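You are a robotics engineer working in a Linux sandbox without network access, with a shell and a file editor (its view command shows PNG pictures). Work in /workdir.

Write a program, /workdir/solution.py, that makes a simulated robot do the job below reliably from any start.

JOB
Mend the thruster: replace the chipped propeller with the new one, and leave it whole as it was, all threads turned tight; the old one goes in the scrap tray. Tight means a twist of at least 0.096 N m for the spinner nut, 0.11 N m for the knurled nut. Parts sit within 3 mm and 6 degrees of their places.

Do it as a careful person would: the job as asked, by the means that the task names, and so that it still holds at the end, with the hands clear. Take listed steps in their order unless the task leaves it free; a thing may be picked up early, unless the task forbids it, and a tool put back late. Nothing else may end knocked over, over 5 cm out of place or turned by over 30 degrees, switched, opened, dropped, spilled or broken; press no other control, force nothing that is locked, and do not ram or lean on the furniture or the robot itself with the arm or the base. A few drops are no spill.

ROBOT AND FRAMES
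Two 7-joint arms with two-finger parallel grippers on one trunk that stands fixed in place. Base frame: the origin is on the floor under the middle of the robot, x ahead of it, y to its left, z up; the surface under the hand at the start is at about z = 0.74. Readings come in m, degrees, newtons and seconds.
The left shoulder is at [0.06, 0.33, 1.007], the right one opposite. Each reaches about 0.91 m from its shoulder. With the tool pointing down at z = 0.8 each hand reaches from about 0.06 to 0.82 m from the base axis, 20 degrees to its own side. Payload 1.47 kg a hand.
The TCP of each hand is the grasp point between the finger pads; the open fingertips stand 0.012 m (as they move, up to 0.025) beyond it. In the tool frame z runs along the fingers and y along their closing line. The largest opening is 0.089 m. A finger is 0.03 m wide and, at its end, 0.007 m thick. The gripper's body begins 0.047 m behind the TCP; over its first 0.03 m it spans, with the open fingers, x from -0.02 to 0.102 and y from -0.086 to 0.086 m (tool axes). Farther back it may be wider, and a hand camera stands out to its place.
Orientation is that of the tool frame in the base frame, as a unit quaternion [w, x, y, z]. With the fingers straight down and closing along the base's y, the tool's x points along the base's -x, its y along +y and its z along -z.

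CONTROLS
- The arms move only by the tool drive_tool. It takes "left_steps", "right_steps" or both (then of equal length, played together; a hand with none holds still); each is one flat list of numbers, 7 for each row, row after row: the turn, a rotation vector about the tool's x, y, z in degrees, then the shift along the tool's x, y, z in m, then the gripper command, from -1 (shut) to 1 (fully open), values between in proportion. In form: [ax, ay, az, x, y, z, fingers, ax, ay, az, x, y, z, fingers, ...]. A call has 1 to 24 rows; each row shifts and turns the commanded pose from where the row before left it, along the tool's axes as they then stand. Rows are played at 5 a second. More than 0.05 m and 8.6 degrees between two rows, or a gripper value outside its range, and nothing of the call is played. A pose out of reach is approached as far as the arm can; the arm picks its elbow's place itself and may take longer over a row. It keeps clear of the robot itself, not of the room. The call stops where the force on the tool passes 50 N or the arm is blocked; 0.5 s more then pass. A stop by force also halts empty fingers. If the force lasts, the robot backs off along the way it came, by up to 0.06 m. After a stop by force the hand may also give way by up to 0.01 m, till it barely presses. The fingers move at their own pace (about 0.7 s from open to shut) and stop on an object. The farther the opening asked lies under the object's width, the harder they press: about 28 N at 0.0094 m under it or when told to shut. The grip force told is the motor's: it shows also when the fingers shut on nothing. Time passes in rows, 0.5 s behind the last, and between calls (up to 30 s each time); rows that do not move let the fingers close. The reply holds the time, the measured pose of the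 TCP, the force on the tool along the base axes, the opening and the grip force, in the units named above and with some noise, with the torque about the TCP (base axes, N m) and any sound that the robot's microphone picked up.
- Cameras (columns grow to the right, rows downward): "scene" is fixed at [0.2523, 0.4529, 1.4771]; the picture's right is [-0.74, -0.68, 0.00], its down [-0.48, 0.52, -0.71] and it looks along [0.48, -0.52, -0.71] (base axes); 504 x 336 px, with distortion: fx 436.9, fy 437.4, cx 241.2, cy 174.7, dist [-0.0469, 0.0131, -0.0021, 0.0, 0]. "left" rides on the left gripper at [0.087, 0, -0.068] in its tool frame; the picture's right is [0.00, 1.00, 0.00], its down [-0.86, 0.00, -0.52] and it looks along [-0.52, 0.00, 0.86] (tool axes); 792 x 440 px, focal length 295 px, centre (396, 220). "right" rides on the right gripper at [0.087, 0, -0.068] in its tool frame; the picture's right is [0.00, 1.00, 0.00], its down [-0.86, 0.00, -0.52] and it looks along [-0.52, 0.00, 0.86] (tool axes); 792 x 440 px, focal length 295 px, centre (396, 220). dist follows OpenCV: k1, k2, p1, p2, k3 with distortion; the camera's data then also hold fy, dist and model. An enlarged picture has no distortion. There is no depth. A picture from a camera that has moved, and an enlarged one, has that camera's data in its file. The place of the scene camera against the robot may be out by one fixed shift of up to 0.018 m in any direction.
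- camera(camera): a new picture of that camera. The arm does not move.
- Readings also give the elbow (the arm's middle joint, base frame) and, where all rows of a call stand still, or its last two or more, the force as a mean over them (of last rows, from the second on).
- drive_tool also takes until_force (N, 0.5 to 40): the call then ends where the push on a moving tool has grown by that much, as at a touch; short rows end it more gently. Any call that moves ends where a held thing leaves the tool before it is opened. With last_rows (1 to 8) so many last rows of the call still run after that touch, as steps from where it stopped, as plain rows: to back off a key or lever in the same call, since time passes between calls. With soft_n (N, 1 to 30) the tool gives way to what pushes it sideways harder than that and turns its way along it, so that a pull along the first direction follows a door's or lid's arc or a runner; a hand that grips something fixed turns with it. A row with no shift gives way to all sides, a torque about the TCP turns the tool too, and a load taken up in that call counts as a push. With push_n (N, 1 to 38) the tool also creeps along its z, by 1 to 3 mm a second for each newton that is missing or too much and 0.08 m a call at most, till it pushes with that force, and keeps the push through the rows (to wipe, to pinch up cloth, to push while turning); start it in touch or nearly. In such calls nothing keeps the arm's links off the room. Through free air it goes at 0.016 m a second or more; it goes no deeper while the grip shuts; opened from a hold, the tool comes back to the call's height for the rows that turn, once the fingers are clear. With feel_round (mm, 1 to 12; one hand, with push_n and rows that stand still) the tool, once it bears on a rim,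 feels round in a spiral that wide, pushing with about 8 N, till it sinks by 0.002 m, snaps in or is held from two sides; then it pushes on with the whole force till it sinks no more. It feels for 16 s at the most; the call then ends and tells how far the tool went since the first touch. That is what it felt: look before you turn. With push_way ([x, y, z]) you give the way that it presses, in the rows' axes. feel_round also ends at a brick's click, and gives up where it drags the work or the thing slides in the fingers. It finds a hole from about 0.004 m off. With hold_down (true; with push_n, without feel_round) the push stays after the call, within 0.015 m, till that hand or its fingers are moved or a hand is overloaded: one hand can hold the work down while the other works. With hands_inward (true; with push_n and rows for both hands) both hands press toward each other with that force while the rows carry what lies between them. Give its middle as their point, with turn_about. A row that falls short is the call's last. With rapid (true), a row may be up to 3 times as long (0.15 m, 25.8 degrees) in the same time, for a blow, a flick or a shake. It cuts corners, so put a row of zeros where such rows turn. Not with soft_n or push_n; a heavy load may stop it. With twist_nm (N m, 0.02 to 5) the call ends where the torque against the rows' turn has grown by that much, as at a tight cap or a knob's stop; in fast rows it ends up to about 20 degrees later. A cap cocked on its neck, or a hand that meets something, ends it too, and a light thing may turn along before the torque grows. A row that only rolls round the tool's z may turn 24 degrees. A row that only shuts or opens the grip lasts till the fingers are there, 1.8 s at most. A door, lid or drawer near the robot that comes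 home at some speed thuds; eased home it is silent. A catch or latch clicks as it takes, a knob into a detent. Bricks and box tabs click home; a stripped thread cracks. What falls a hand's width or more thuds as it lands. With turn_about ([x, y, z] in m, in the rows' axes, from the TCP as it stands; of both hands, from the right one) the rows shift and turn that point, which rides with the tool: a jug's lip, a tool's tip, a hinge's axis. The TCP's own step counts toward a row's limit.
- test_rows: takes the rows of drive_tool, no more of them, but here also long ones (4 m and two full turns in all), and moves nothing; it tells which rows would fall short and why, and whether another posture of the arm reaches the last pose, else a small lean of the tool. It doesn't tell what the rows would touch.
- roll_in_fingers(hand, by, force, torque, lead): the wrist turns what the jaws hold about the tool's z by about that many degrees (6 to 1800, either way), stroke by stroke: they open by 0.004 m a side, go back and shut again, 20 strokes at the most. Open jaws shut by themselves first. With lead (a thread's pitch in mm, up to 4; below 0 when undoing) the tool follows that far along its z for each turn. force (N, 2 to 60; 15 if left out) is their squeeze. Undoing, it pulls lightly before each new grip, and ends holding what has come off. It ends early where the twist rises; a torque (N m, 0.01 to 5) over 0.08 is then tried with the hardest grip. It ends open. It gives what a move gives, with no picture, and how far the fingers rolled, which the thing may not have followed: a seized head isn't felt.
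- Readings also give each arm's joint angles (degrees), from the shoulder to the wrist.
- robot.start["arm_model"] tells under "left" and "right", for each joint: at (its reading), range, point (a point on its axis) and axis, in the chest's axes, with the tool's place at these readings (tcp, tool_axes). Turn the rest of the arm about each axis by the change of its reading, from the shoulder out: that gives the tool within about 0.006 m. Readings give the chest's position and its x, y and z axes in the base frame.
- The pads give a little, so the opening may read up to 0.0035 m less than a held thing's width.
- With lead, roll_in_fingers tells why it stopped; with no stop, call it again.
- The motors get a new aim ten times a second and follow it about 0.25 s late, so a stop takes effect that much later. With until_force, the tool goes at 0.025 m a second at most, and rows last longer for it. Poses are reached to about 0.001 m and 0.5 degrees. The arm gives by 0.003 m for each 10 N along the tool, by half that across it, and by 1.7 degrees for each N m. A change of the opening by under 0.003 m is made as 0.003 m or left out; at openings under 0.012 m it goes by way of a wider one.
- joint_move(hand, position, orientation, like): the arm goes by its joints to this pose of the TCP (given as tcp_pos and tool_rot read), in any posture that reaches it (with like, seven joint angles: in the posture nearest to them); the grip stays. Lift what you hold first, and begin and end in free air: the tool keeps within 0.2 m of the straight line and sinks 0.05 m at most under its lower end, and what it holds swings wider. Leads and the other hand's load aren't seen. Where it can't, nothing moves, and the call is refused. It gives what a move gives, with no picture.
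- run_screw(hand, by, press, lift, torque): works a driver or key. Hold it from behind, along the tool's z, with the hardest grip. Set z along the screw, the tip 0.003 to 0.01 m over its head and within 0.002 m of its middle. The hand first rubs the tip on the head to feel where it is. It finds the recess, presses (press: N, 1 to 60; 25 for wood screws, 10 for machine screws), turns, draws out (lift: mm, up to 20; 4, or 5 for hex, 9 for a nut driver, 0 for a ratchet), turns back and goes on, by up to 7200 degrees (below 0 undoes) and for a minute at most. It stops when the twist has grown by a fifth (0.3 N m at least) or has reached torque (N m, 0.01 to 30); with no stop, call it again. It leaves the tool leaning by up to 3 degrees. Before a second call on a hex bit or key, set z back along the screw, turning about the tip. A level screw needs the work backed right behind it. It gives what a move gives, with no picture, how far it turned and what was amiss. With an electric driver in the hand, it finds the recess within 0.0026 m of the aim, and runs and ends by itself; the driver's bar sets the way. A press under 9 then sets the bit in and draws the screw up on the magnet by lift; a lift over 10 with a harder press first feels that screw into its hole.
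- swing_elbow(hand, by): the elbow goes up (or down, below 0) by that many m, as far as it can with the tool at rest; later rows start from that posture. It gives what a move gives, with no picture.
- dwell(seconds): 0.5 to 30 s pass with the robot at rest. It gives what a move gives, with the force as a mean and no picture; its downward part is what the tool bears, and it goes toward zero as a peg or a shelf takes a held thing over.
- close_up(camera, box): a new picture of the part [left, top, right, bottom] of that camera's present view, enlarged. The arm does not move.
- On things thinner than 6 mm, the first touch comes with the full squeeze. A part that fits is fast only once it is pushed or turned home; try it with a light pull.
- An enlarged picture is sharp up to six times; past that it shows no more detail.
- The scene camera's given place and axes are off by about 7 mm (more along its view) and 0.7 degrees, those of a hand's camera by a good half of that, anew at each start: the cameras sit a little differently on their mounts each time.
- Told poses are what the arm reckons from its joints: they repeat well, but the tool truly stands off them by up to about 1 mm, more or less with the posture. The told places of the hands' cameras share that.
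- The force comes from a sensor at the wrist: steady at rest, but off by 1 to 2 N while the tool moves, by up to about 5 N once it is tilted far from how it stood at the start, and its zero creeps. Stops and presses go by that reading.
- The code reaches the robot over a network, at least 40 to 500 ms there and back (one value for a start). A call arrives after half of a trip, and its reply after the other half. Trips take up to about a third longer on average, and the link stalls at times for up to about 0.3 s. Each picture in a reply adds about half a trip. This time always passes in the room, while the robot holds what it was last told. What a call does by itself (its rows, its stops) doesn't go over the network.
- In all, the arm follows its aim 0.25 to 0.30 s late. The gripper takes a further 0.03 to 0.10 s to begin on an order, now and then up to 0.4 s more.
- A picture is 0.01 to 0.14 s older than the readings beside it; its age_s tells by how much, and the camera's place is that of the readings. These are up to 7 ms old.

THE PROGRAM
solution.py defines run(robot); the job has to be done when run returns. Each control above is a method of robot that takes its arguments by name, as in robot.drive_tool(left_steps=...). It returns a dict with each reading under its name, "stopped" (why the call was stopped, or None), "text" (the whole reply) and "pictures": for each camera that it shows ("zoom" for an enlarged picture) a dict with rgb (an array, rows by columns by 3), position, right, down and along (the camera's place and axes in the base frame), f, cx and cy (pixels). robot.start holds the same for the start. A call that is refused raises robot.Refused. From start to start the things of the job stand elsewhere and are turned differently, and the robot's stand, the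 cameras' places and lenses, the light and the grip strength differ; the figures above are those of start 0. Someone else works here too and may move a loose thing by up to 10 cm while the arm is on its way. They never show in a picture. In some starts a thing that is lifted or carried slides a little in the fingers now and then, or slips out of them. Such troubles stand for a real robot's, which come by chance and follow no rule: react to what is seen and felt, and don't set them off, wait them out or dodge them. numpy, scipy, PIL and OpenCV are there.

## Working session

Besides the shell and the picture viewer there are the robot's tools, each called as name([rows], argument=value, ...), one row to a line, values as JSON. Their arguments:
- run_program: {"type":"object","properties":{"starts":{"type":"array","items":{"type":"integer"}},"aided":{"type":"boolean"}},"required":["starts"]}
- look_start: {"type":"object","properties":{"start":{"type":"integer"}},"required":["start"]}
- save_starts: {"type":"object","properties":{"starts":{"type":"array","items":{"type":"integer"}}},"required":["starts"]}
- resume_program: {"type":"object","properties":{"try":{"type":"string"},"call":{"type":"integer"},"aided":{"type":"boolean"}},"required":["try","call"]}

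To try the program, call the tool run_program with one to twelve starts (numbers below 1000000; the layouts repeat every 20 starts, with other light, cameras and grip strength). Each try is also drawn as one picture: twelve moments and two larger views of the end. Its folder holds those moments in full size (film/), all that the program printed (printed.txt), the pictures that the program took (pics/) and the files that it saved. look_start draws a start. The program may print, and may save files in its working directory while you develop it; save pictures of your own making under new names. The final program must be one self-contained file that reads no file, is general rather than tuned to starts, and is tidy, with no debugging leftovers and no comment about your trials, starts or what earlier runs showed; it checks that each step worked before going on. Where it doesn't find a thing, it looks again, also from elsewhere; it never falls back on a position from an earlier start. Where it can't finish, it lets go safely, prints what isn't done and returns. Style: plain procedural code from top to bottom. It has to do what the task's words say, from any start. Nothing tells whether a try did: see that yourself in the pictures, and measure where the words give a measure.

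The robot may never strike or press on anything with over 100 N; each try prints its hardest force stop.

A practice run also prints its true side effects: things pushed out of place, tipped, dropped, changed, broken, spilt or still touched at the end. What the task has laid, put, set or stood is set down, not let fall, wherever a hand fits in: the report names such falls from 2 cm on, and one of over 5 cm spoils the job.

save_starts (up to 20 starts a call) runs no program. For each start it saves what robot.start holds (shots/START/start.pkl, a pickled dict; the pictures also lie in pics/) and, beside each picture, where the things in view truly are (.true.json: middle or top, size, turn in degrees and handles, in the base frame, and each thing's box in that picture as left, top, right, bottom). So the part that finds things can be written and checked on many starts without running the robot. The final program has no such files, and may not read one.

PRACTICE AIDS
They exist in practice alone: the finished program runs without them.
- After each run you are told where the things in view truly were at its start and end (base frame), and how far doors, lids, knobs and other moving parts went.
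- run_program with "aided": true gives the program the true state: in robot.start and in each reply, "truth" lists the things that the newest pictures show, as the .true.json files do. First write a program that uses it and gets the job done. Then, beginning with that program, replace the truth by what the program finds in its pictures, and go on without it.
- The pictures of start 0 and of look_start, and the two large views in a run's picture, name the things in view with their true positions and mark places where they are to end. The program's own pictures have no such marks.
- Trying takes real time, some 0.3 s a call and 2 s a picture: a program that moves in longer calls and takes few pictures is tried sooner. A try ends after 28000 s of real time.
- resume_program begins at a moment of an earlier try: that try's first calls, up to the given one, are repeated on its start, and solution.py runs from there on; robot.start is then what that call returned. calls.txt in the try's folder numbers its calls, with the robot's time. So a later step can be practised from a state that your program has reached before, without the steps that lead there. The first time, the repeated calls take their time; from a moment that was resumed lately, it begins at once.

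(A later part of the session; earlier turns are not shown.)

```bash
cd /workdir && cat src/d_thruster.py src/e_parts.py src/f_table.py
```

```text
# ---------------------------------------------------------------- the thruster

def thruster_candidates(view):
    """Places and yaws where an orange ring has a dark nut on either side."""
    step = 0.002
    rim = level_grid(view.tool[0][:2] + [0.08, 0], 0.36, step, NOZZLE_TOP)
    tops = rim + [0, 0, NUT_TOP - NOZZLE_TOP - 0.004]
    orange = colour_masks(sample(view, rim))["orange"] & in_sight(view, rim)
    ring = ring_mean(orange, 0.0245 / step, 0.028 / step) - ring_mean(orange, 0.045 / step, 0.055 / step)
    rgb = sample(view, tops)
    dark = colour_masks(rgb)["plain"] & (rgb.mean(-1) < 0.62 * np.median(view.rgb)) & in_sight(view, tops)
    nut = ring_mean(dark, 0, 0.009 / step)
    found = []
    for i, j in peaks(ring, 0.03 / step, 8, 0.3):
        yaws = np.arange(-90, 90, 3)
        di, dj = np.array([-np.sin(np.radians(yaws)), np.cos(np.radians(yaws))]) * STUD_SPACING / step
        both = np.minimum(ndimage.map_coordinates(nut, [i + di, j + dj], order=1),
                          ndimage.map_coordinates(nut, [i - di, j - dj], order=1))
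        yaw = np.degrees(np.angle((both ** 4 * np.exp(2j * np.radians(yaws))).sum())) / 2
        if both.max() > 0.4:
            found.append((ring[i, j] * both.max(), rim[i, j, :2], yaw))
    return [(xy, yaw) for _, xy, yaw in sorted(found, key=lambda item: -item[0])]


def nut_hole(view, guess, within):
    """The pixel at the middle of the hole in a knurled nut's top, or None."""
    step = 0.0002
    grid = level_grid(guess, within + 0.008, step, NUT_TOP)
    shade = cv2.GaussianBlur(np.log(sample(view, grid).mean(-1) + 8), (0, 0), 0.8)
    face = ring_mean(shade, 0.003 / step, 0.007 / step)
    spread = np.sqrt(np.maximum(ring_mean(shade ** 2, 0.003 / step, 0.007 / step) - face ** 2, 0))
    score = face - ring_mean(shade, 0.001 / step, 0.002 / step) - 4 * spread
    score[np.linalg.norm(grid[..., :2] - guess[:2], axis=-1) > within] = 0
    score[ring_mean(in_sight(view, grid), 0, 0.005 / step) < 0.99] = 0
    found = peaks(score, 1, 1, 0.15)
    if not found:
        return None
    middle = np.array(found[0], float)
    angles, radii = np.linspace(0, 2 * np.pi, 48, endpoint=False), np.arange(6, 17, 0.25)
    ways = np.array([np.cos(angles), np.sin(angles)])
    for _ in range(2):
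        spokes = ndimage.map_coordinates(shade, middle[:, None, None] + ways[..., None] * radii, order=1)
        weight = np.maximum(np.gradient(spokes, axis=1), 0) ** 3 + 1e-12
        edge = (weight * radii).sum(1) / weight.sum(1)
        middle += least_squares(lambda c: c[:2] @ ways + c[2] - edge, [0, 0, 11],
                                loss="cauchy", f_scale=0.4).x[:2]
    return project(view, grid[0, 0] + [*middle * step, 0])


def stud_places(xy, yaw):
    across = turn("z", yaw)[:2, 1] * STUD_SPACING
    return np.array([xy - across, xy + across])


def fit_mount(sightings, xy, yaw):
    """The camera's mount error and the thruster's place that explain the sightings."""
    def misses(x):
        out = []
        for view, stud, pixel in sightings:
            view.eye, view.axes = camera_pose(view.tool, x[:6])
            hole = at(stud_places(x[6:8], np.degrees(x[8]))[stud], NUT_TOP)
            out.extend((project(view, hole) - pixel) / view.f * ((hole - view.eye) @ view.axes[:, 2]))
        return np.array([*np.array(out) / 0.0002, *x[:3] / 0.005, *x[3:6] / 0.006])

    x = np.array([0, 0, 0, 0, 0, 0, *xy, np.radians(yaw)])
    x = least_squares(misses, x, x_scale=0.001).x
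    x = least_squares(misses, x, x_scale=0.001, loss="soft_l1", f_scale=2).x
    return x[:6], x[6:8], np.degrees(x[8]), np.percentile(np.abs(misses(x)[:-6]), 80) * 0.0002


def calibrate(hand, xy, yaw):
    """Look at the nuts from all round: that tells how the camera sits on the hand
    and where the thruster stands as this arm reckons it."""
    sightings, miss = [], 1.0
    S.mount[hand] = np.zeros(6)
    for wrist, across, height in ((-135, 0, 0.24), (-135, -1, 0.16), (-135, 1, 0.16), (-45, 0, 0.17),
                                  (40, 0.6, 0.16), (40, -0.6, 0.16), (130, 0, 0.17), (130, 0, 0.24)):
        spot = xy + turn("z", yaw)[:2, 1] * STUD_SPACING * across
        if not reaches(hand, spot):
            spot = xy
        go_over(hand, spot, height, middle_yaw(hand, xy) + SIDE[hand] * wrist, FULL_OPENING)
        view = take_picture(hand, at(xy, NUT_TOP), 0.058)
        for stud, guess in enumerate(stud_places(xy, yaw)):
            pixel = nut_hole(view, guess, 0.025 if len(sightings) < 8 else 0.012)
            if pixel is not None:
                sightings.append((view, stud, pixel))
        if len(sightings) < 2:
            return False
        S.mount[hand], xy, yaw, miss = fit_mount(sightings, xy, yaw)
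    if len(sightings) < 10 or miss > 0.0007:
        return False
    S.shaft[hand], S.studs[hand], S.yaw[hand] = xy, stud_places(xy, yaw), yaw
    return True


# ---------------------------------------------------------------- the parts and their edges

def part_shape(profile, rings, lines=(), bore=0.0, period=None):
    """A turned part, from measures in mm. profile: (radius, height) up its side; rings: the
    round edges (radius, height, offset); lines: the straight ones, repeated every period."""
    points, tangents = [], []
    for radius, height, offset in rings:
        angle = np.linspace(0, 2 * np.pi, int(np.clip(4 * radius, 16, 64)), endpoint=False)
        cos, sin = np.cos(angle), np.sin(angle)
        points.extend(np.c_[radius * cos, offset + radius * sin, height + 0 * angle])
        tangents.extend(np.c_[-sin, cos, 0 * angle])
    for line in lines:
        for angle in range(0, 360, period):
            corners = np.array(line) @ turn("z", angle).T
            for a, b in zip(corners, corners[1:]):
                length = np.linalg.norm(b - a)
                count = int(np.ceil(length / 2.5))
                points.extend(a + (b - a) * (k + 0.5) / count for k in range(count))
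                tangents.extend([(b - a) / length] * count)
    profile = np.array(profile) / 1000
    return SimpleNamespace(profile=profile, points=np.array(points) / 1000, tangents=np.array(tangents),
                           bore=bore / 1000, period=period, radius=profile[:, 0].max(),
                           height=profile[-1, 1], reach=np.linalg.norm(np.array(points)[:, :2], axis=1).max() / 1000)


def list_parts():
    """width: between the pads; grip: the TCP over the underside; seat: the underside on the thruster;
    rests: the ways it can lie (tilt, turn about its own axis); turned: how far it is screwed on."""
    def part(name, shape, colour, rests, width, grip, seat, stud=None, pitch=None):
        return SimpleNamespace(name=name, shape=shape, colour=colour, rests=rests, width=width, grip=grip,
                               seat=seat, stud=stud, pitch=pitch, turned=2400 if pitch else 0, pose=None, seen=False)

    knurled = part_shape([(9.1, 0), (9.1, 4.9), (11.2, 5), (11.2, 18.3), (10.5, 19)],
                         [(9.1, 0, 0), (11.1, 5.2, 0), (11.2, 18.3, 0), (2.3, 19, 0)])
    spinner = part_shape([(10.2, 0), (10.2, 13.3), (7.1, 18.2), (2.6, 23.2), (0, 24)], [(10.2, 0, 0), (10.2, 12.9, 0)])
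    ear = [(-7.9, 28, 37), (-7.9, 53.8, 37), (7.9, 53.8, 37), (7.9, 28, 37)]
    nozzle = part_shape([(28.8, 0), (28.8, 37)],
                        [(28.8, 0, 0), (28.8, 36.6, 0), (25.9, 37, 0), (2.8, 37, 46), (2.8, 37, -46)], [ear], 25.5, 180)
    blade = [(6.7, 3.3, 11.3), (17, 6.4, 13.4), (20.1, 4, 11.8), (21.3, 1.5, 10), (21.2, -2.2, 7.5),
             (19.3, -6.2, 4.8), (13.8, -7, 4.2), (6.7, -3.3, 6.7)]
    propeller = part_shape([(7.4, 0), (7.4, 25.4), (6.7, 26)], [(7.4, 0.3, 0), (7.4, 25.4, 0), (3.3, 25, 0)],
                           [blade], 4.5, 90)
    on_blades = [(0, 0), (180, 0), (122, 36), (134, 81), (68, 54), (34, 63)]
    return [
        *(part("knurled nut", knurled, "dark", [(0, 0), (180, 0), (90, 0)], 0.022, 0.0285, NOZZLE_TOP, stud, 0.0008)
          for stud in (0, 1)),
        part("nozzle", nozzle, "orange", [(0, 0), (180, 0), (90, 0), (90, 24), (90, -24)], 0.058, 0.04, 0.05),
        part("spinner nut", spinner, "plain", [(0, 0), (90, 0)], 0.020, 0.0265, 0.082, pitch=0.001),
        part("chipped propeller", propeller, "olive", on_blades, 0.0148, 0.04, 0.056),
        part("new propeller", propeller, "brass", on_blades, 0.0148, 0.04, 0.056)]


def depth_of(shape, axes):
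    """How far a part that is turned like this reaches below its middle."""
    return max(-((shape.points - [0, 0, shape.height / 2]) @ axes[2]).min(), shape.height / 2 * abs(axes[2, 2]))


def outline(shape, pose, view):
    """Points on the edges that the camera sees of a part, and the edges' normals in the picture."""
    middle, axes = pose
    centre = np.array([0, 0, shape.height / 2])
    eye = (view.eye - middle) @ axes + centre
    height = np.arange(0.00075, shape.height, 0.0015)
    radius, above = (np.interp(z, *shape.profile.T[::-1]) for z in (height, height + 1e-5))
    slope = (above - radius) / 1e-5
    cos = (radius + slope * (eye[2] - height)) / np.hypot(*eye[:2])
    points, tangents, rim = [shape.points], [shape.tangents], np.abs(cos) < 0.98
    for side in (-1, 1):
        angle = np.arctan2(eye[1], eye[0]) + side * np.arccos(cos[rim])
        out = np.c_[np.cos(angle), np.sin(angle)]
        points.append(np.c_[out * radius[rim, None], height[rim]])
        tangents.append(np.c_[out * slope[rim, None], np.ones(rim.sum())])
    points, tangents = np.concatenate(points), np.concatenate(tangents)
    ray = (eye - points) / np.linalg.norm(eye - points, axis=1, keepdims=True)
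    path = points + ray * np.arange(0.0005, 0.07, 0.001)[:, None, None]
    off_axis = np.hypot(path[..., 0], path[..., 1])
    solid = np.interp(path[..., 2], *shape.profile.T[::-1], left=0, right=0) - 0.0002
    hidden = ((off_axis < solid) & (off_axis > shape.bore + 0.0002)).any(0)
    points, tangents = (points[~hidden] - centre) @ axes.T + middle, tangents[~hidden] @ axes.T
    along = project(view, points + 1e-4 * tangents) - project(view, points)
    normals = along[:, 1] - 1j * along[:, 0]
    seen = in_sight(view, points)
    return points[seen], (normals / np.maximum(np.abs(normals), 1e-12))[seen]


def gradients(view, blur):
    """The picture's relative contrast across and down, as one complex number for each colour."""
    shade = cv2.GaussianBlur(np.log(view.rgb + 10), (0, 0), blur)
    return (cv2.Sobel(shade, -1, 1, 0) + 1j * cv2.Sobel(shade, -1, 0, 1)) * (blur / 8)


def edge_misses(view, slopes, points, normals, within):
    """How far from each point, along its normal, the picture has an edge, and how clear that is."""
    scale = pixels_per_metre(view, points.mean(0))
    run = np.linspace(-within, within, 41)
    spots = (project(view, points) @ [1, 1j])[:, None] + normals[:, None] * run * scale
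    x, y = spots.real.astype(np.float32), spots.imag.astype(np.float32)
    real, imaginary = (cv2.remap(part, x, y, cv2.INTER_CUBIC) for part in slopes)
    turned = (real + 1j * imaginary) * normals.conj()[:, None, None]
    across, along = (turned.real ** 2).sum(-1), (turned.imag ** 2).sum(-1)
    clear = np.maximum(across - 3 * along, 0) / (across + 0.015 ** 2)
    clear[:, 1:-1] *= (across[:, 1:-1] > across[:, :-2]) & (across[:, 1:-1] >= across[:, 2:])
    clear[:, [0, -1]] = 0
    best = (clear * across ** 0.15 * np.exp(-(run / within) ** 2)).argmax(1)
    return run[best], clear[np.arange(len(best)), best]


def fit_pose(shape, pose, views, frame, play):
    """Move a part's pose till its edges lie on those in the pictures. play: how far it may
    shift (m) along the frame's axes and turn (degrees) about them.
    Returns the pose and the share of its edges that is there."""
    slopes = []
    for view in views:
        slope = gradients(view, max(1.0, 0.00018 * pixels_per_metre(view, pose[0])))
        slopes.append((slope.real.copy(), slope.imag.copy()))
    play = np.array([*play[:3], *np.radians(play[3:])])
    (middle, axes), moved = pose, np.zeros(6)
    for within in (0.003, 0.003, 0.002, 0.002, 0.0013, 0.0013, 0.0009, 0.0009, 0.0006, 0.0006):
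        rows, misses, clear = [], [], []
        for view, slope in zip(views, slopes):
            points, normals = outline(shape, (middle, axes), view)
            if len(points) < 15:
                return pose, 0.0
            miss, weight = edge_misses(view, slope, points, normals, within)
            q = (points - view.eye) @ view.axes
            push = np.c_[normals.real, normals.imag, -(normals.real * q[:, 0] + normals.imag * q[:, 1]) / q[:, 2]]
            push = push @ view.axes.T
            rows.extend(np.c_[push @ frame, np.cross(points - middle, push) @ frame] * play)
            misses.extend(miss)
            clear.extend(weight)
        rows, misses, clear, step = np.array(rows), np.array(misses), np.array(clear), np.zeros(6)
        for _ in range(4):
            weight = clear / ((within / 3) ** 2 + (misses - rows @ step) ** 2) / 2
            step = np.linalg.solve(rows.T * weight @ rows + np.eye(6), rows.T * weight @ misses - moved)
        moved += step
        middle = middle + frame @ (step * play)[:3]
        axes = Rotation.from_rotvec(frame @ (step * play)[3:]).as_matrix() @ axes
    return (middle, axes), np.mean(clear * np.exp(-(misses / 0.0005) ** 2))


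def edge_field(part, view, point, step):
    """For each pixel, how clearly an edge of the part's colour runs there (the length of a
    complex number) and which way (half its angle)."""
    scale = pixels_per_metre(view, point)
    slope = gradients(view, max(0.8, step / 4 * scale))
    coloured = ring_mean(colour_masks(view.rgb)[part.colour], 0, max(1.5, 0.001 * scale)) > 0.15
    field = coloured * (slope ** 2).sum(-1) / ((np.abs(slope) ** 2).sum(-1) + 0.02 ** 2)
    field = cv2.GaussianBlur(np.dstack([field.real, field.imag]), (0, 0), step / 2 * scale)
    return np.pad(field[..., 0] + 1j * field[..., 1], ((0, 1), (0, 1)))


def edge_match(shape, pose, view, field, shifts):
    """How well a part's edges suit a picture, for each shift of its pose."""
    points, normals = outline(shape, pose, view)
    if len(points) < 15:
        return np.zeros(len(shifts))
    some = np.linspace(0, len(points) - 1, 80).astype(int)
    q = ((points[some] - view.eye) @ view.axes).astype(np.float32) + (shifts @ view.axes).astype(np.float32)[:, None]
    x, y = (np.clip(view.f * q[..., k] / q[..., 2] + view.centre[k] + 0.5, -1, field.shape[1 - k] - 1).astype(int)
            for k in (0, 1))
    return (field[y, x] @ normals[some].conj() ** 2).real / len(some)


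def best_matches(shape, poses, shifts, views, fields):
    """For each pose, its best score and the pose at the shift that gives it."""
    found = []
    for middle, axes in poses:
        score = sum(edge_match(shape, (middle, axes), view, field, shifts) for view, field in zip(views, fields))
        found.append((score.max() / len(views), (middle + shifts[score.argmax()], axes)))
    return sorted(found, key=lambda item: -item[0])


def shift_grid(xs, ys, zs):
    return np.stack(np.meshgrid(xs, ys, zs), -1).reshape(-1, 3)


def resting_poses(part, xy):
    poses = []
    for tilt, own_turn in part.rests:
        yaws = range(0, 360, 15) if tilt % 180 else range(0, part.shape.period or 1, 6)
        for yaw in yaws:
            axes = turn("z", yaw) @ turn("y", tilt) @ turn("z", own_turn)
            poses.append((at(xy, depth_of(part.shape, axes)), axes))
    return poses


# ---------------------------------------------------------------- the table and the tray

def map_grid(height=0.0):
    return level_grid(S.centre, MAP_HALF, MAP_STEP, height)


def map_cell(points):
    """Row and column on the map."""
    return (np.asarray(points)[..., :2] - S.centre + MAP_HALF) / MAP_STEP


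def bare_table(view):
    """Where a picture shows nothing but the table's own plain surface."""
    grid = map_grid()
    shade = np.log(sample(view, grid) + 10)
    smooth = cv2.GaussianBlur(shade, (0, 0), 0.7)
    even = np.linalg.norm(np.gradient(smooth, axis=(0, 1)), axis=0).max(-1) < 0.045
    patches, count = ndimage.label(even & in_sight(view, grid, 0.004))
    close = np.bincount(patches[apart(grid, S.centre) < 0.2], minlength=count + 1)[1:]
    bare = np.zeros(patches.shape, bool)
    if count:
        own = np.median(shade[patches == close.argmax() + 1], axis=0)
        for patch in np.flatnonzero(np.bincount(patches.ravel())[1:] * MAP_STEP ** 2 > 0.004) + 1:
            unlike = np.median(shade[patches == patch], axis=0) - own
            if abs(unlike.mean()) < 0.17 and np.ptp(unlike) < 0.1:
                bare |= patches == patch
    return bare


def tray_in(views):
    """The middle and yaw of a red patch of the tray's size near the thruster, or None."""
    grid = map_grid(TRAY_RIM - 0.004)
    red, seen = np.zeros((2, *grid.shape[:2]), np.float32)
    for view in views:
        sight = in_sight(view, grid)
        red, seen = red + (colour_masks(sample(view, grid))["red"] & sight), seen + sight
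    red = np.where(seen > 0, red / np.maximum(seen, 1), 0.4)
    patch, found = level_grid([0, 0], 0.09, MAP_STEP, 0), []
    for yaw in range(0, 180, 3):
        core, edge, outer = (inside_box(patch, [0, 0], yaw, TRAY, margin) for margin in (-0.015, 0.002, 0.016))
        inside, around = edge - 0.7 * core, outer & ~edge
        score = cv2.filter2D(red, -1, inside / inside.sum() - around / around.sum())
        score -= apart(grid, S.centre) > 0.33
        found.append((score.max(), grid.reshape(-1, 3)[score.argmax(), :2], yaw))
    score, xy, yaw = max(found, key=lambda item: item[0])
    return (xy, yaw) if score > 0.6 else None


def survey(hand, xy=None):
    """Note where the table is free, and where the tray stands."""
    views = look_round(hand, S.centre if xy is None else xy, 0.33)
    free = np.any([bare_table(view) for view in views], axis=0)
    S.free = ndimage.binary_closing(free, iterations=1)
    S.tray = tray_in(views)


def inside_box(points, xy, yaw, size, margin=0.0):
    return (np.abs((np.asarray(points)[..., :2] - xy) @ turn("z", yaw)[:2, :2]) < np.array(size) / 2 + margin).all(-1)


def relief(without=None):
    """A map of how high things stand. What is not known is taken to rise steeply from its rim."""
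    grid = map_grid()
    taken = ~S.free
    for part in S.parts:
        if part.pose is not None:
            taken &= apart(grid, part.pose[0]) > part.shape.reach + 0.008
    heights = taken * np.minimum(0.005 + 1.5 * MAP_STEP * ndimage.distance_transform_edt(taken), HIGH)
    heights[inside_box(grid, S.centre, S.heading, PLATE, 0.012)] = 0
    heights[inside_box(grid, S.centre, S.heading, PLATE)] = PLATE_TOP
    if S.tray:
        heights[inside_box(grid, *S.tray, TRAY, 0.003)] = TRAY_RIM
        heights[inside_box(grid, *S.tray, TRAY, -0.009)] = TRAY_FLOOR
    heights[inside_box(grid, S.centre, S.heading, (0.024, 2 * STUD_SPACING + 0.024))] = NUT_TOP
    heights[apart(grid, S.centre) < 0.03] = NUT_TOP
    for part in S.parts:
        if part is not without and part.seen:
            under = apart(grid, part.pose[0]) < part.shape.reach
            heights[under] = np.maximum(heights[under], part.pose[0][2] - S.table + part.shape.height / 2)
    return heights


def crowding(heights, place, axes, opening):
    """How much of the hand would be in or next to other things."""
    tip, half = tip_length(opening), opening / 2
    layers = [(-0.015, 0.015, half, half + 0.008, tip), (-0.015, 0.015, half, half + 0.018, 0.005),
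              (-0.02, 0.02, 0, min(half + 0.05, 0.086), -0.025), (-0.025, 0.025, 0, 0.086, -0.047),
              (0.03, 0.102, 0, 0.05, -0.047), (-0.05, 0.11, 0, 0.08, -0.09), (-0.06, 0.06, 0, 0.06, -0.16)]
    points = np.concatenate([shift_grid(np.linspace(x0, x1, 5), np.linspace(y0, y1, 5) * side, [z])
                             for x0, x1, y0, y1, z in layers for side in (-1, 1)]) @ axes.T + place
    under = ndimage.map_coordinates(heights, map_cell(points).T, order=1, mode="nearest")
    return np.maximum(under - (points[:, 2] - S.table), 0).sum()


def padded_relief(without):
    run = np.hypot(*np.mgrid[-6:7, -6:7]) * MAP_STEP
    return ndimage.grey_dilation(relief(without), structure=-6 * np.maximum(run - MAP_STEP, 0))


def roomiest(hand, part, opening, grips):
    """Sort grips (place, yaw, lean) by the room that the hand has, then by ease."""
    heights, costs = padded_relief(part), []
    for place, yaw, lean in grips:
        wrist = abs(yaw - middle_yaw(hand, place))
        costs.append(crowding(heights, place, tool_axes(yaw, lean), opening)
                     + 0.02 * max(wrist - WRIST_RANGE, 0) + 2e-5 * wrist + 0.01 * apart(place, S.centre))
    return [grips[k] for k in np.argsort(costs)]


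def safe_height(xy):
    """From where on the empty hand can roll over a place."""
    heights, off = relief(), apart(map_grid(), xy)
    return max(CLEAR, heights[off < 0.06].max(initial=0) + 0.035, heights[off < 0.115].max(initial=0) - 0.035)


def room_round(without):
    """A map of the distance to the nearest thing or edge."""
    grid = map_grid()
    room = ndimage.distance_transform_edt(S.free & ~inside_box(grid, S.centre, S.heading, PLATE, 0.025)) * MAP_STEP
    for part in S.parts:
        if part is not without and part.pose is not None:
            room = np.minimum(room, apart(grid, part.pose[0]) - part.shape.reach)
    return room


def free_spot(hands, radius, without=None):
    """Where a thing of this radius can stand with room round it, near the thruster."""
    grid, room = map_grid(), room_round(without)
    score = (np.minimum(room - radius, 0.04) - 0.06 * apart(grid, S.centre)
             - 0.3 * np.maximum(np.abs(grid[..., 0] - S.centre[0] + 0.06) - 0.06, 0))
    for hand in hands:
        score -= np.maximum(np.abs(apart(grid, SHOULDER[hand]) - 0.47) - 0.17, 0)
    best = np.unravel_index(score.argmax(), score.shape)
    if room[best] < radius + 0.005:
        raise Unfinished("there is no room on the table")
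    return grid[best][:2]


def touch_table(hand):
    """Find the table's height with the fingertips."""
    spot = free_spot([hand], 0.03)
    grips = [(at(spot, 0.025), middle_yaw(hand, spot) + wrist, 0) for wrist in range(-120, 121, 30)]
    _, yaw, _ = roomiest(hand, None, 0.03, grips)[0]
    go_over(hand, spot, CLEAR, yaw, 0.03)
    move(hand, at(spot, 0.06), speed=0.025, until_force=3)
    if not move(hand, at(spot, -0.01), speed=0.012, until_force=3):
        raise Unfinished("the table was not felt")
    settle(hand)
    S.table = tool_pose(hand)[0][2] - tip_length(0.03)
    rise(hand, CLEAR)


def find_thruster():
    """Find the thruster, the table's height and how both cameras sit."""
    for hand, spot in (("right", [0.44, -0.03]), ("left", [0.42, 0.15]), ("right", [0.42, -0.2]), ("left", [0.55, 0.05])):
        go_over(hand, spot, 0.34, easy_yaw(hand, spot), FULL_OPENING)
        for S.centre, S.heading in thruster_candidates(take_picture(hand))[:2]:
            hands = sorted(SIDE, key=lambda name: -apart(S.centre, SHOULDER[name]))
            if not reaches(hands[0], S.centre):
                continue
            survey(hands[0])
            touch_table(hands[0])
            if all(calibrate(name, S.centre, S.heading) or calibrate(name, S.centre, S.heading) for name in hands):
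                S.centre, S.heading = S.shaft[hands[1]], S.yaw[hands[1]]
                survey(hands[1])
                return
    raise Unfinished("the thruster was not found")


def find_tray(hand):
    for shift in ([0, 0], [-0.08, -0.14], [-0.08, 0.14]):
        survey(hand, S.centre + shift)
        if S.tray:
            return
    raise Unfinished("the scrap tray was not found")
```

```bash
cd /workdir && cat src/g_finding.py src/h_handling.py
```

```text
# ---------------------------------------------------------------- finding loose parts

def seat_of(part, hand):
    """Where a part belongs on the thruster, as this arm reckons it."""
    xy = S.shaft[hand] if part.stud is None else S.studs[hand][part.stud]
    yaw = S.yaw[hand] + (45 if part.shape.period == 90 else 0)
    return at(xy, part.seat + part.shape.height / 2), turn("z", yaw)


def lookalikes(part):
    return [other for other in S.parts if other is not part and abs(other.shape.reach - part.shape.reach) < 0.005]


def is_another(part, pose):
    return any(other.seen and np.linalg.norm(other.pose[0] - pose[0]) < 0.012 for other in lookalikes(part))


def colour_share(part, pose, view):
    """How much of a part's picture has its colour."""
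    points = outline(part.shape, pose, view)[0]
    area = np.zeros(view.rgb.shape[:2], np.uint8)
    if len(points) > 2:
        cv2.fillConvexPoly(area, cv2.convexHull(project(view, points).astype(np.int32)), 1)
    return (colour_masks(view.rgb)[part.colour] * area).sum() / (area.sum() + 1)


def likely_places(part, views, xy):
    """Where, within about 0.1 m of a place, the pictures seem to show a part."""
    fields = [edge_field(part, view, at(xy, 0), 0.0025) for view in views]
    run = np.arange(-0.02, 0.02, 0.002)
    shifts, found = shift_grid(run, run, [0, PLATE_TOP]), []
    for tile in level_grid(xy, 0.08, 0.04, 0).reshape(-1, 3):
        grid = level_grid(tile, 0.03, 0.002, 0.012)
        busy = [np.abs(field[tuple(np.clip(project(view, grid)[..., ::-1], -1, np.array(field.shape) - 1).astype(int).T)])
                for view, field in zip(views, fields)]
        if np.median(np.mean(np.array(busy) > 0.2, axis=(1, 2))) > 0.02:
            found.append(best_matches(part.shape, resting_poses(part, tile), shifts, views, fields)[0])
    places = []
    for score, pose in sorted(found, key=lambda item: -item[0]):
        if score > 0.13 and not is_another(part, pose) and all(apart(pose[0], place) > 0.02 for place in places):
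            places.append(pose[0])
    return places


def examine(part, views, xy, floors):
    """How well a part near a place explains the pictures, and the pose in which it does so best."""
    fields = [edge_field(part, view, at(xy, floors[1]), 0.0015) for view in views]
    run = np.arange(-0.018, 0.0181, 0.0015)
    poses = [(middle + [0, 0, floors[0]], axes) for middle, axes in resting_poses(part, xy)]
    matches = best_matches(part.shape, poses, shift_grid(run, run, np.array(floors) - floors[0]), views, fields)
    best, tried = (0, None), []
    for score, pose in matches:
        tilt = round(tilt_of(pose[1]))
        if tried.count(tilt) < 2 and score > max(0.1, 0.6 * matches[0][0]):
            tried.append(tilt)
            pose, _ = fit_pose(part.shape, pose, views, np.eye(3), [0.003, 0.003, 0.002, 6, 6, 10])
            shares = [fit_pose(part.shape, pose, [view], view.axes, [5e-4, 5e-4, 1e-4, 0.1, 0.1, 0.1])[1]
                      * min(1, colour_share(part, pose, view) / 0.3) for view in views]
            best = max(best, (np.average(sorted(shares), weights=[1, 3, 3]), pose), key=lambda item: item[0])
    return best


def inspect(part, hand, xy, floors=(0, TRAY_FLOOR, PLATE_TOP)):
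    """Look closely for a part at a place, from three sides; note its pose if it is there."""
    height = floors[1] + part.shape.height / 2
    views = look_round(hand, xy, max(safe_height(within_reach(hand, xy)), height + 0.07), height, part.shape.reach + 0.028)
    share, pose = examine(part, views, xy, floors)
    if share < 0.45 or is_another(part, pose):
        return False
    rivals = {other.colour: other for other in lookalikes(part) if other.colour != part.colour}
    if any(examine(rival, views, pose[0], floors)[0] > share for rival in rivals.values()):
        return False
    part.pose, part.seen = pose, True
    return True


def find(part, goal):
    """Look for a part where it was last, then farther and farther round."""
    part.seen = False
    last = S.centre if part.pose is None else part.pose[0][:2]
    if part.pose is not None:
        hand = hand_for(last, goal)
        seat = seat_of(part, hand)[0]
        if apart(last, seat) < 0.02 and inspect(part, hand, seat[:2], part.seat + np.array([0, 0.003, 0.006])):
            return
        if inspect(part, hand, last):
            return
    around = shift_grid([-0.15, 0, 0.15], [-0.3, -0.15, 0, 0.15, 0.3], [0])[:, :2] + S.centre
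    refuted = []
    for station in [last, *sorted(around[apart(around, last) > 0.03], key=lambda xy: apart(xy, last))]:
        views = look_round(hand_for(station, station), station, 0.25, 0.01, 0.115)
        for place in likely_places(part, views, station)[:3]:
            if sum(apart(place, other) < 0.012 for other in refuted) < 2:
                if inspect(part, hand_for(place, goal), place[:2]):
                    return
                refuted.append(place)
    raise Unfinished(f"the {part.name} was not found")


def look_in_hand():
    """See how the held part sits between the fingers."""
    held = S.held
    shape = held.part.shape
    view = take_picture(held.hand, pose_in_hand(held)[0], shape.reach + 0.012)
    middle, axes = pose_in_hand(held)
    tool_place, tool = view.tool
    run = np.arange(-0.012, 0.0121, 0.001)
    poses = [(middle, tool @ turn("y", pitch) @ held.axes) for pitch in (0, -8, 8, -16, 16, -28, 28)]
    matches = best_matches(shape, poses, shift_grid(run, [0], run) @ tool.T, [view],
                           [edge_field(held.part, view, middle, 0.001)])
    fits = [fit_pose(shape, pose, [view], tool, [0.003, 0.0005, 0.003, 0.3, 3, 5])
            for pose in [(middle, axes)] + [pose for _, pose in matches[:3]]]
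    (middle, axes), share = max(fits, key=lambda fit: fit[1] - 10 * np.linalg.norm(fit[0][0] - middle))
    if share > 0.4:
        held.middle, held.axes = (middle - tool_place) @ tool, tool.T @ axes
    return share > 0.4


# ---------------------------------------------------------------- picking up and setting down

def is_upright(part):
    return tilt_of(part.pose[1]) < 20


def width_of(part):
    """A propeller that has fallen over is taken by its blades."""
    return 1.75 * part.shape.reach if part.shape.period == 90 and not is_upright(part) else part.width


def opening_for(width):
    return width + (0.016 if width > 0.03 else 0.012)


def upright_grips(part, hand):
    """The ways (place, yaw, lean) to take a standing part from above."""
    (middle, axes), centre_yaw = part.pose, middle_yaw(hand, part.pose[0])
    yaws = np.arange(-WRIST_RANGE, WRIST_RANGE + 1, 15) + centre_yaw
    if part.shape.period == 180:
        yaws = [nearest_turn(yaw_of(axes) + quarter, centre_yaw) for quarter in (-90, 90)]
    axis = axes[:, 2] if tilt_of(axes) > 5 else np.array([0, 0, 1.0])
    place = middle + axis * (part.grip - part.shape.height / 2)
    return [(place, yaw, np.degrees(np.arctan2(axis @ turn("z", yaw)[:, 0], axis[2]))) for yaw in yaws]


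def low_grip(part, middle, yaw, lean):
    """The grip on a fallen part whose middle is there, with the fingertips just off the ground."""
    shape, axes, width = part.shape, part.pose[1], width_of(part)
    corner = tool_axes(yaw, lean) @ [-FINGER_HALF * min(lean / 45, 1), 0, tip_length(width)]
    place = middle - corner - axes[:, 2] * (0.004 if shape.period else 0)
    place[2] = middle[2] - depth_of(shape, axes) + 0.0015 + corner_depth(width, lean)
    return place, yaw, lean


def fallen_grips(part, hand, lean=0):
    """The ways to take a fallen part across its axis; a hand that leans comes from its top."""
    (middle, axes), centre_yaw = part.pose, middle_yaw(hand, part.pose[0])
    first, step = np.degrees(np.arctan2(axes[1, 2], axes[0, 2])), 360 if lean else 180
    if tilt_of(axes) > 160:
        first, step = yaw_of(axes) + {90: 45, 180: 90}.get(part.shape.period, 0), part.shape.period or 15
    return [low_grip(part, middle, nearest_turn(first + more, centre_yaw), lean) for more in range(0, 360, step)]


def note_held(part, hand):
    place, axes = tool_pose(hand)
    S.held = SimpleNamespace(part=part, hand=hand, width=opening_of(hand), axes=axes.T @ part.pose[1],
                             middle=(part.pose[0] - place) @ axes * [1, 0, 1])


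def grasp(part, hand, place, yaw, lean):
    """Close the fingers on a part that has been seen; tells whether they hold it."""
    above, width = place - tool_axes(yaw, lean)[:, 2] * 0.04, width_of(part)
    go_over(hand, above, max(CLEAR, above[2] - S.table), yaw, opening_for(width))
    if lean:
        move(hand, lean=lean)
    blocked = move(hand, above, yaw, lean, speed=0.025, until_force=4)
    if not blocked:
        settle(hand)
        move(hand, place, yaw, lean, speed=0.02, until_force=4)
    if not blocked and np.linalg.norm(tool_pose(hand)[0] - place) < 0.004:
        set_fingers(hand, 0)
        if abs(opening_of(hand) - width) < 0.004 + (width - part.width) / 5:
            note_held(part, hand)
            return True
        set_fingers(hand, opening_for(width))
    rise(hand, CLEAR, speed=0.1)
    return False


def release():
    held, S.held = S.held, None
    held.part.pose, held.part.seen = pose_in_hand(held), True
    set_fingers(held.hand, opening_for(held.width))
    note_drift(held.hand)


def lift():
    """Raise the held part clear of everything; a part that is still fast is let go."""
    hand = S.held.hand
    if rise(hand, S.aim[hand].place[2] - S.table + 0.02, speed=0.025, until_force=7):
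        release()
        return False
    rise(hand, CARRY + S.held.part.grip, speed=0.1)
    return True


def upright_lean(held):
    """The tool's lean at which the held part stands upright."""
    return np.degrees(np.arctan2(held.axes[0, 2], -held.axes[2, 2]))


def move_held(xy, height, yaw, lean, **how):
    """Bring the held part over a place, with its lowest point at that height."""
    held = S.held
    depth = depth_of(held.part.shape, tool_axes(yaw, lean) @ held.axes)
    return move(held.hand, at(xy, height + depth), yaw, lean, held.middle, **how)


def carry(xy, yaw, lean):
    hand = S.held.hand
    travel(hand, xy, CARRY + S.held.part.grip)
    move(hand, yaw=yaw)
    move_held(xy, CARRY, yaw, lean)


def height_of_held():
    middle, axes = pose_in_hand(S.held)
    return middle[2] - S.table - depth_of(S.held.part.shape, axes)


def set_down(xy, floor=0.0, lean=None, yaws=None):
    """Put the held part down on a level place, upright unless the hand's lean is given.
    Tells whether it got down to there."""
    held, hand, upright = S.held, S.held.hand, lean is None
    lean = np.clip(upright_lean(held), *LEAN_RANGE) if upright else lean
    yaws = np.arange(-WRIST_RANGE, WRIST_RANGE + 1, 15) + middle_yaw(hand, xy) if yaws is None else yaws
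    middle = at(xy, floor + held.part.shape.height / 2)
    grips = [(middle - tool_axes(yaw, lean) @ held.middle, yaw, lean) for yaw in yaws]
    _, yaw, _ = roomiest(hand, held.part, opening_for(held.width), grips)[0]
    carry(xy, yaw, lean)
    move_held(xy, 0.05, yaw, lean, speed=0.1)
    touched = move_held(xy, floor + 0.015, yaw, lean, speed=0.025, until_force=4)
    if not touched:
        if upright and look_in_hand():
            lean = np.clip(upright_lean(held), *LEAN_RANGE)
        touched = move_held(xy, floor - 0.008, yaw, lean, speed=0.012, until_force=3)
    fingertips = tool_pose(hand)[0][2] - S.table - corner_depth(held.width, lean)
    down = bool(touched) and min(height_of_held(), fingertips + 0.003) < floor + 0.007
    if down:
        release()
        move(hand, S.aim[hand].place - S.aim[hand].axes[:, 2] * 0.03, lean=lean, speed=0.06)
    rise(hand, CARRY + held.part.grip, speed=0.1)
    return down


def park(goal, lean=None):
    """Put the held part on a free place from which it can be taken to its goal."""
    held = S.held
    for _ in range(4):
        spot = free_spot({held.hand, hand_for(goal, goal)}, held.part.shape.reach, held.part)
        if set_down(spot, lean=lean):
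            return
        S.free &= apart(map_grid(), spot) > 0.03
    raise Unfinished(f"the {held.part.name} could not be set down")


def can_lean(hand, place, yaw):
    return abs(yaw - middle_yaw(hand, place)) < 50 and 0.4 < apart(place, SHOULDER[hand]) < 0.7


def lay_out(part, lean):
    """Lay the held, fallen part where the hand has room to come at it leaning."""
    held, hand = S.held, S.held.hand
    room, grid = room_round(part)[::7, ::7], map_grid()[::7, ::7]
    backward = held.axes[0, 2] > 0
    grips = [(at(spot, corner_depth(held.width, lean)), middle_yaw(hand, spot) + wrist, lean)
             for spot in grid[(room > part.shape.reach + 0.025) & (apart(grid, S.centre) < 0.22)]
             for wrist in ((-35, 35) if backward else (-30, -15, 0, 15, 30))
             if can_lean(hand, spot, middle_yaw(hand, spot))]
    if not grips:
        raise Unfinished(f"there is no room to turn the {part.name} up")
    spot, yaw, _ = roomiest(hand, part, opening_for(held.width), grips)[0]
    if not set_down(spot[:2], lean=0, yaws=[nearest_turn(yaw + 180 * backward, middle_yaw(hand, spot))]):
        park(spot, 0)


def turn_up(part, hand, goal):
    """Bring a fallen part up to a quarter turn nearer to upright, or first to where that can be done."""
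    step, opening = min(tilt_of(part.pose[1]), 90), opening_for(width_of(part))
    lean = LEAN_RANGE[1] * step / 90
    heights = padded_relief(part)
    grips = [(place, yaw, lean) for place, yaw, _ in fallen_grips(part, hand, lean)
             if can_lean(hand, place, yaw) and crowding(heights, place, tool_axes(yaw, lean), opening) < 0.05]
    if grasp(part, hand, *roomiest(hand, part, opening, grips or fallen_grips(part, hand))[0]) and lift():
        if grips:
            park(goal, lean - step)
        else:
            lay_out(part, lean)


def put_on():
    """Slide the held part over its stud or the shaft; tells whether it went on."""
    held, hand, part = S.held, S.held.hand, S.held.part
    seat, seat_axes = seat_of(part, hand)
    top = SHAFT_TOP if part.stud is None else STUD_TOP
    yaw = middle_yaw(hand, seat) + (WRIST_RANGE - 45 if part.pitch else 0)
    carry(seat, yaw, 0)
    for nudge in ((0, 0), (0, 0), (1, 0), (-1, 0), (0, 1), (0, -1), (1.5, 1.5), (-1.5, -1.5), (1.5, -1.5), (-1.5, 1.5)):
        for height in (None, top + 0.004):
            lean = upright_lean(held)
            if part.shape.period:
                own_yaw = yaw_of(tool_axes(0, lean) @ held.axes)
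                yaw = nearest_turn(yaw_of(seat_axes) - own_yaw, yaw, part.shape.period)
            xy = seat[:2] + turn("z", yaw)[:2, :2] @ nudge * 0.0011
            move_held(xy, height or max(height_of_held(), top + 0.006), yaw, lean, speed=0.12)
            if height is None:
                look_in_hand()
                if abs(upright_lean(held)) > 12 or abs(held.middle[0]) > 0.01:
                    return False
        settle(hand)
        move_held(xy, top + 0.003, yaw, lean)
        move_held(xy, part.seat - 0.003, yaw, lean, speed=0.012, until_force=6)
        if height_of_held() < part.seat + (0.009 if part.pitch else 0.002):
            return True
        move(hand, S.aim[hand].place + [0, 0, top + 0.006 - height_of_held()], lean=lean, speed=0.03)
    return False
```

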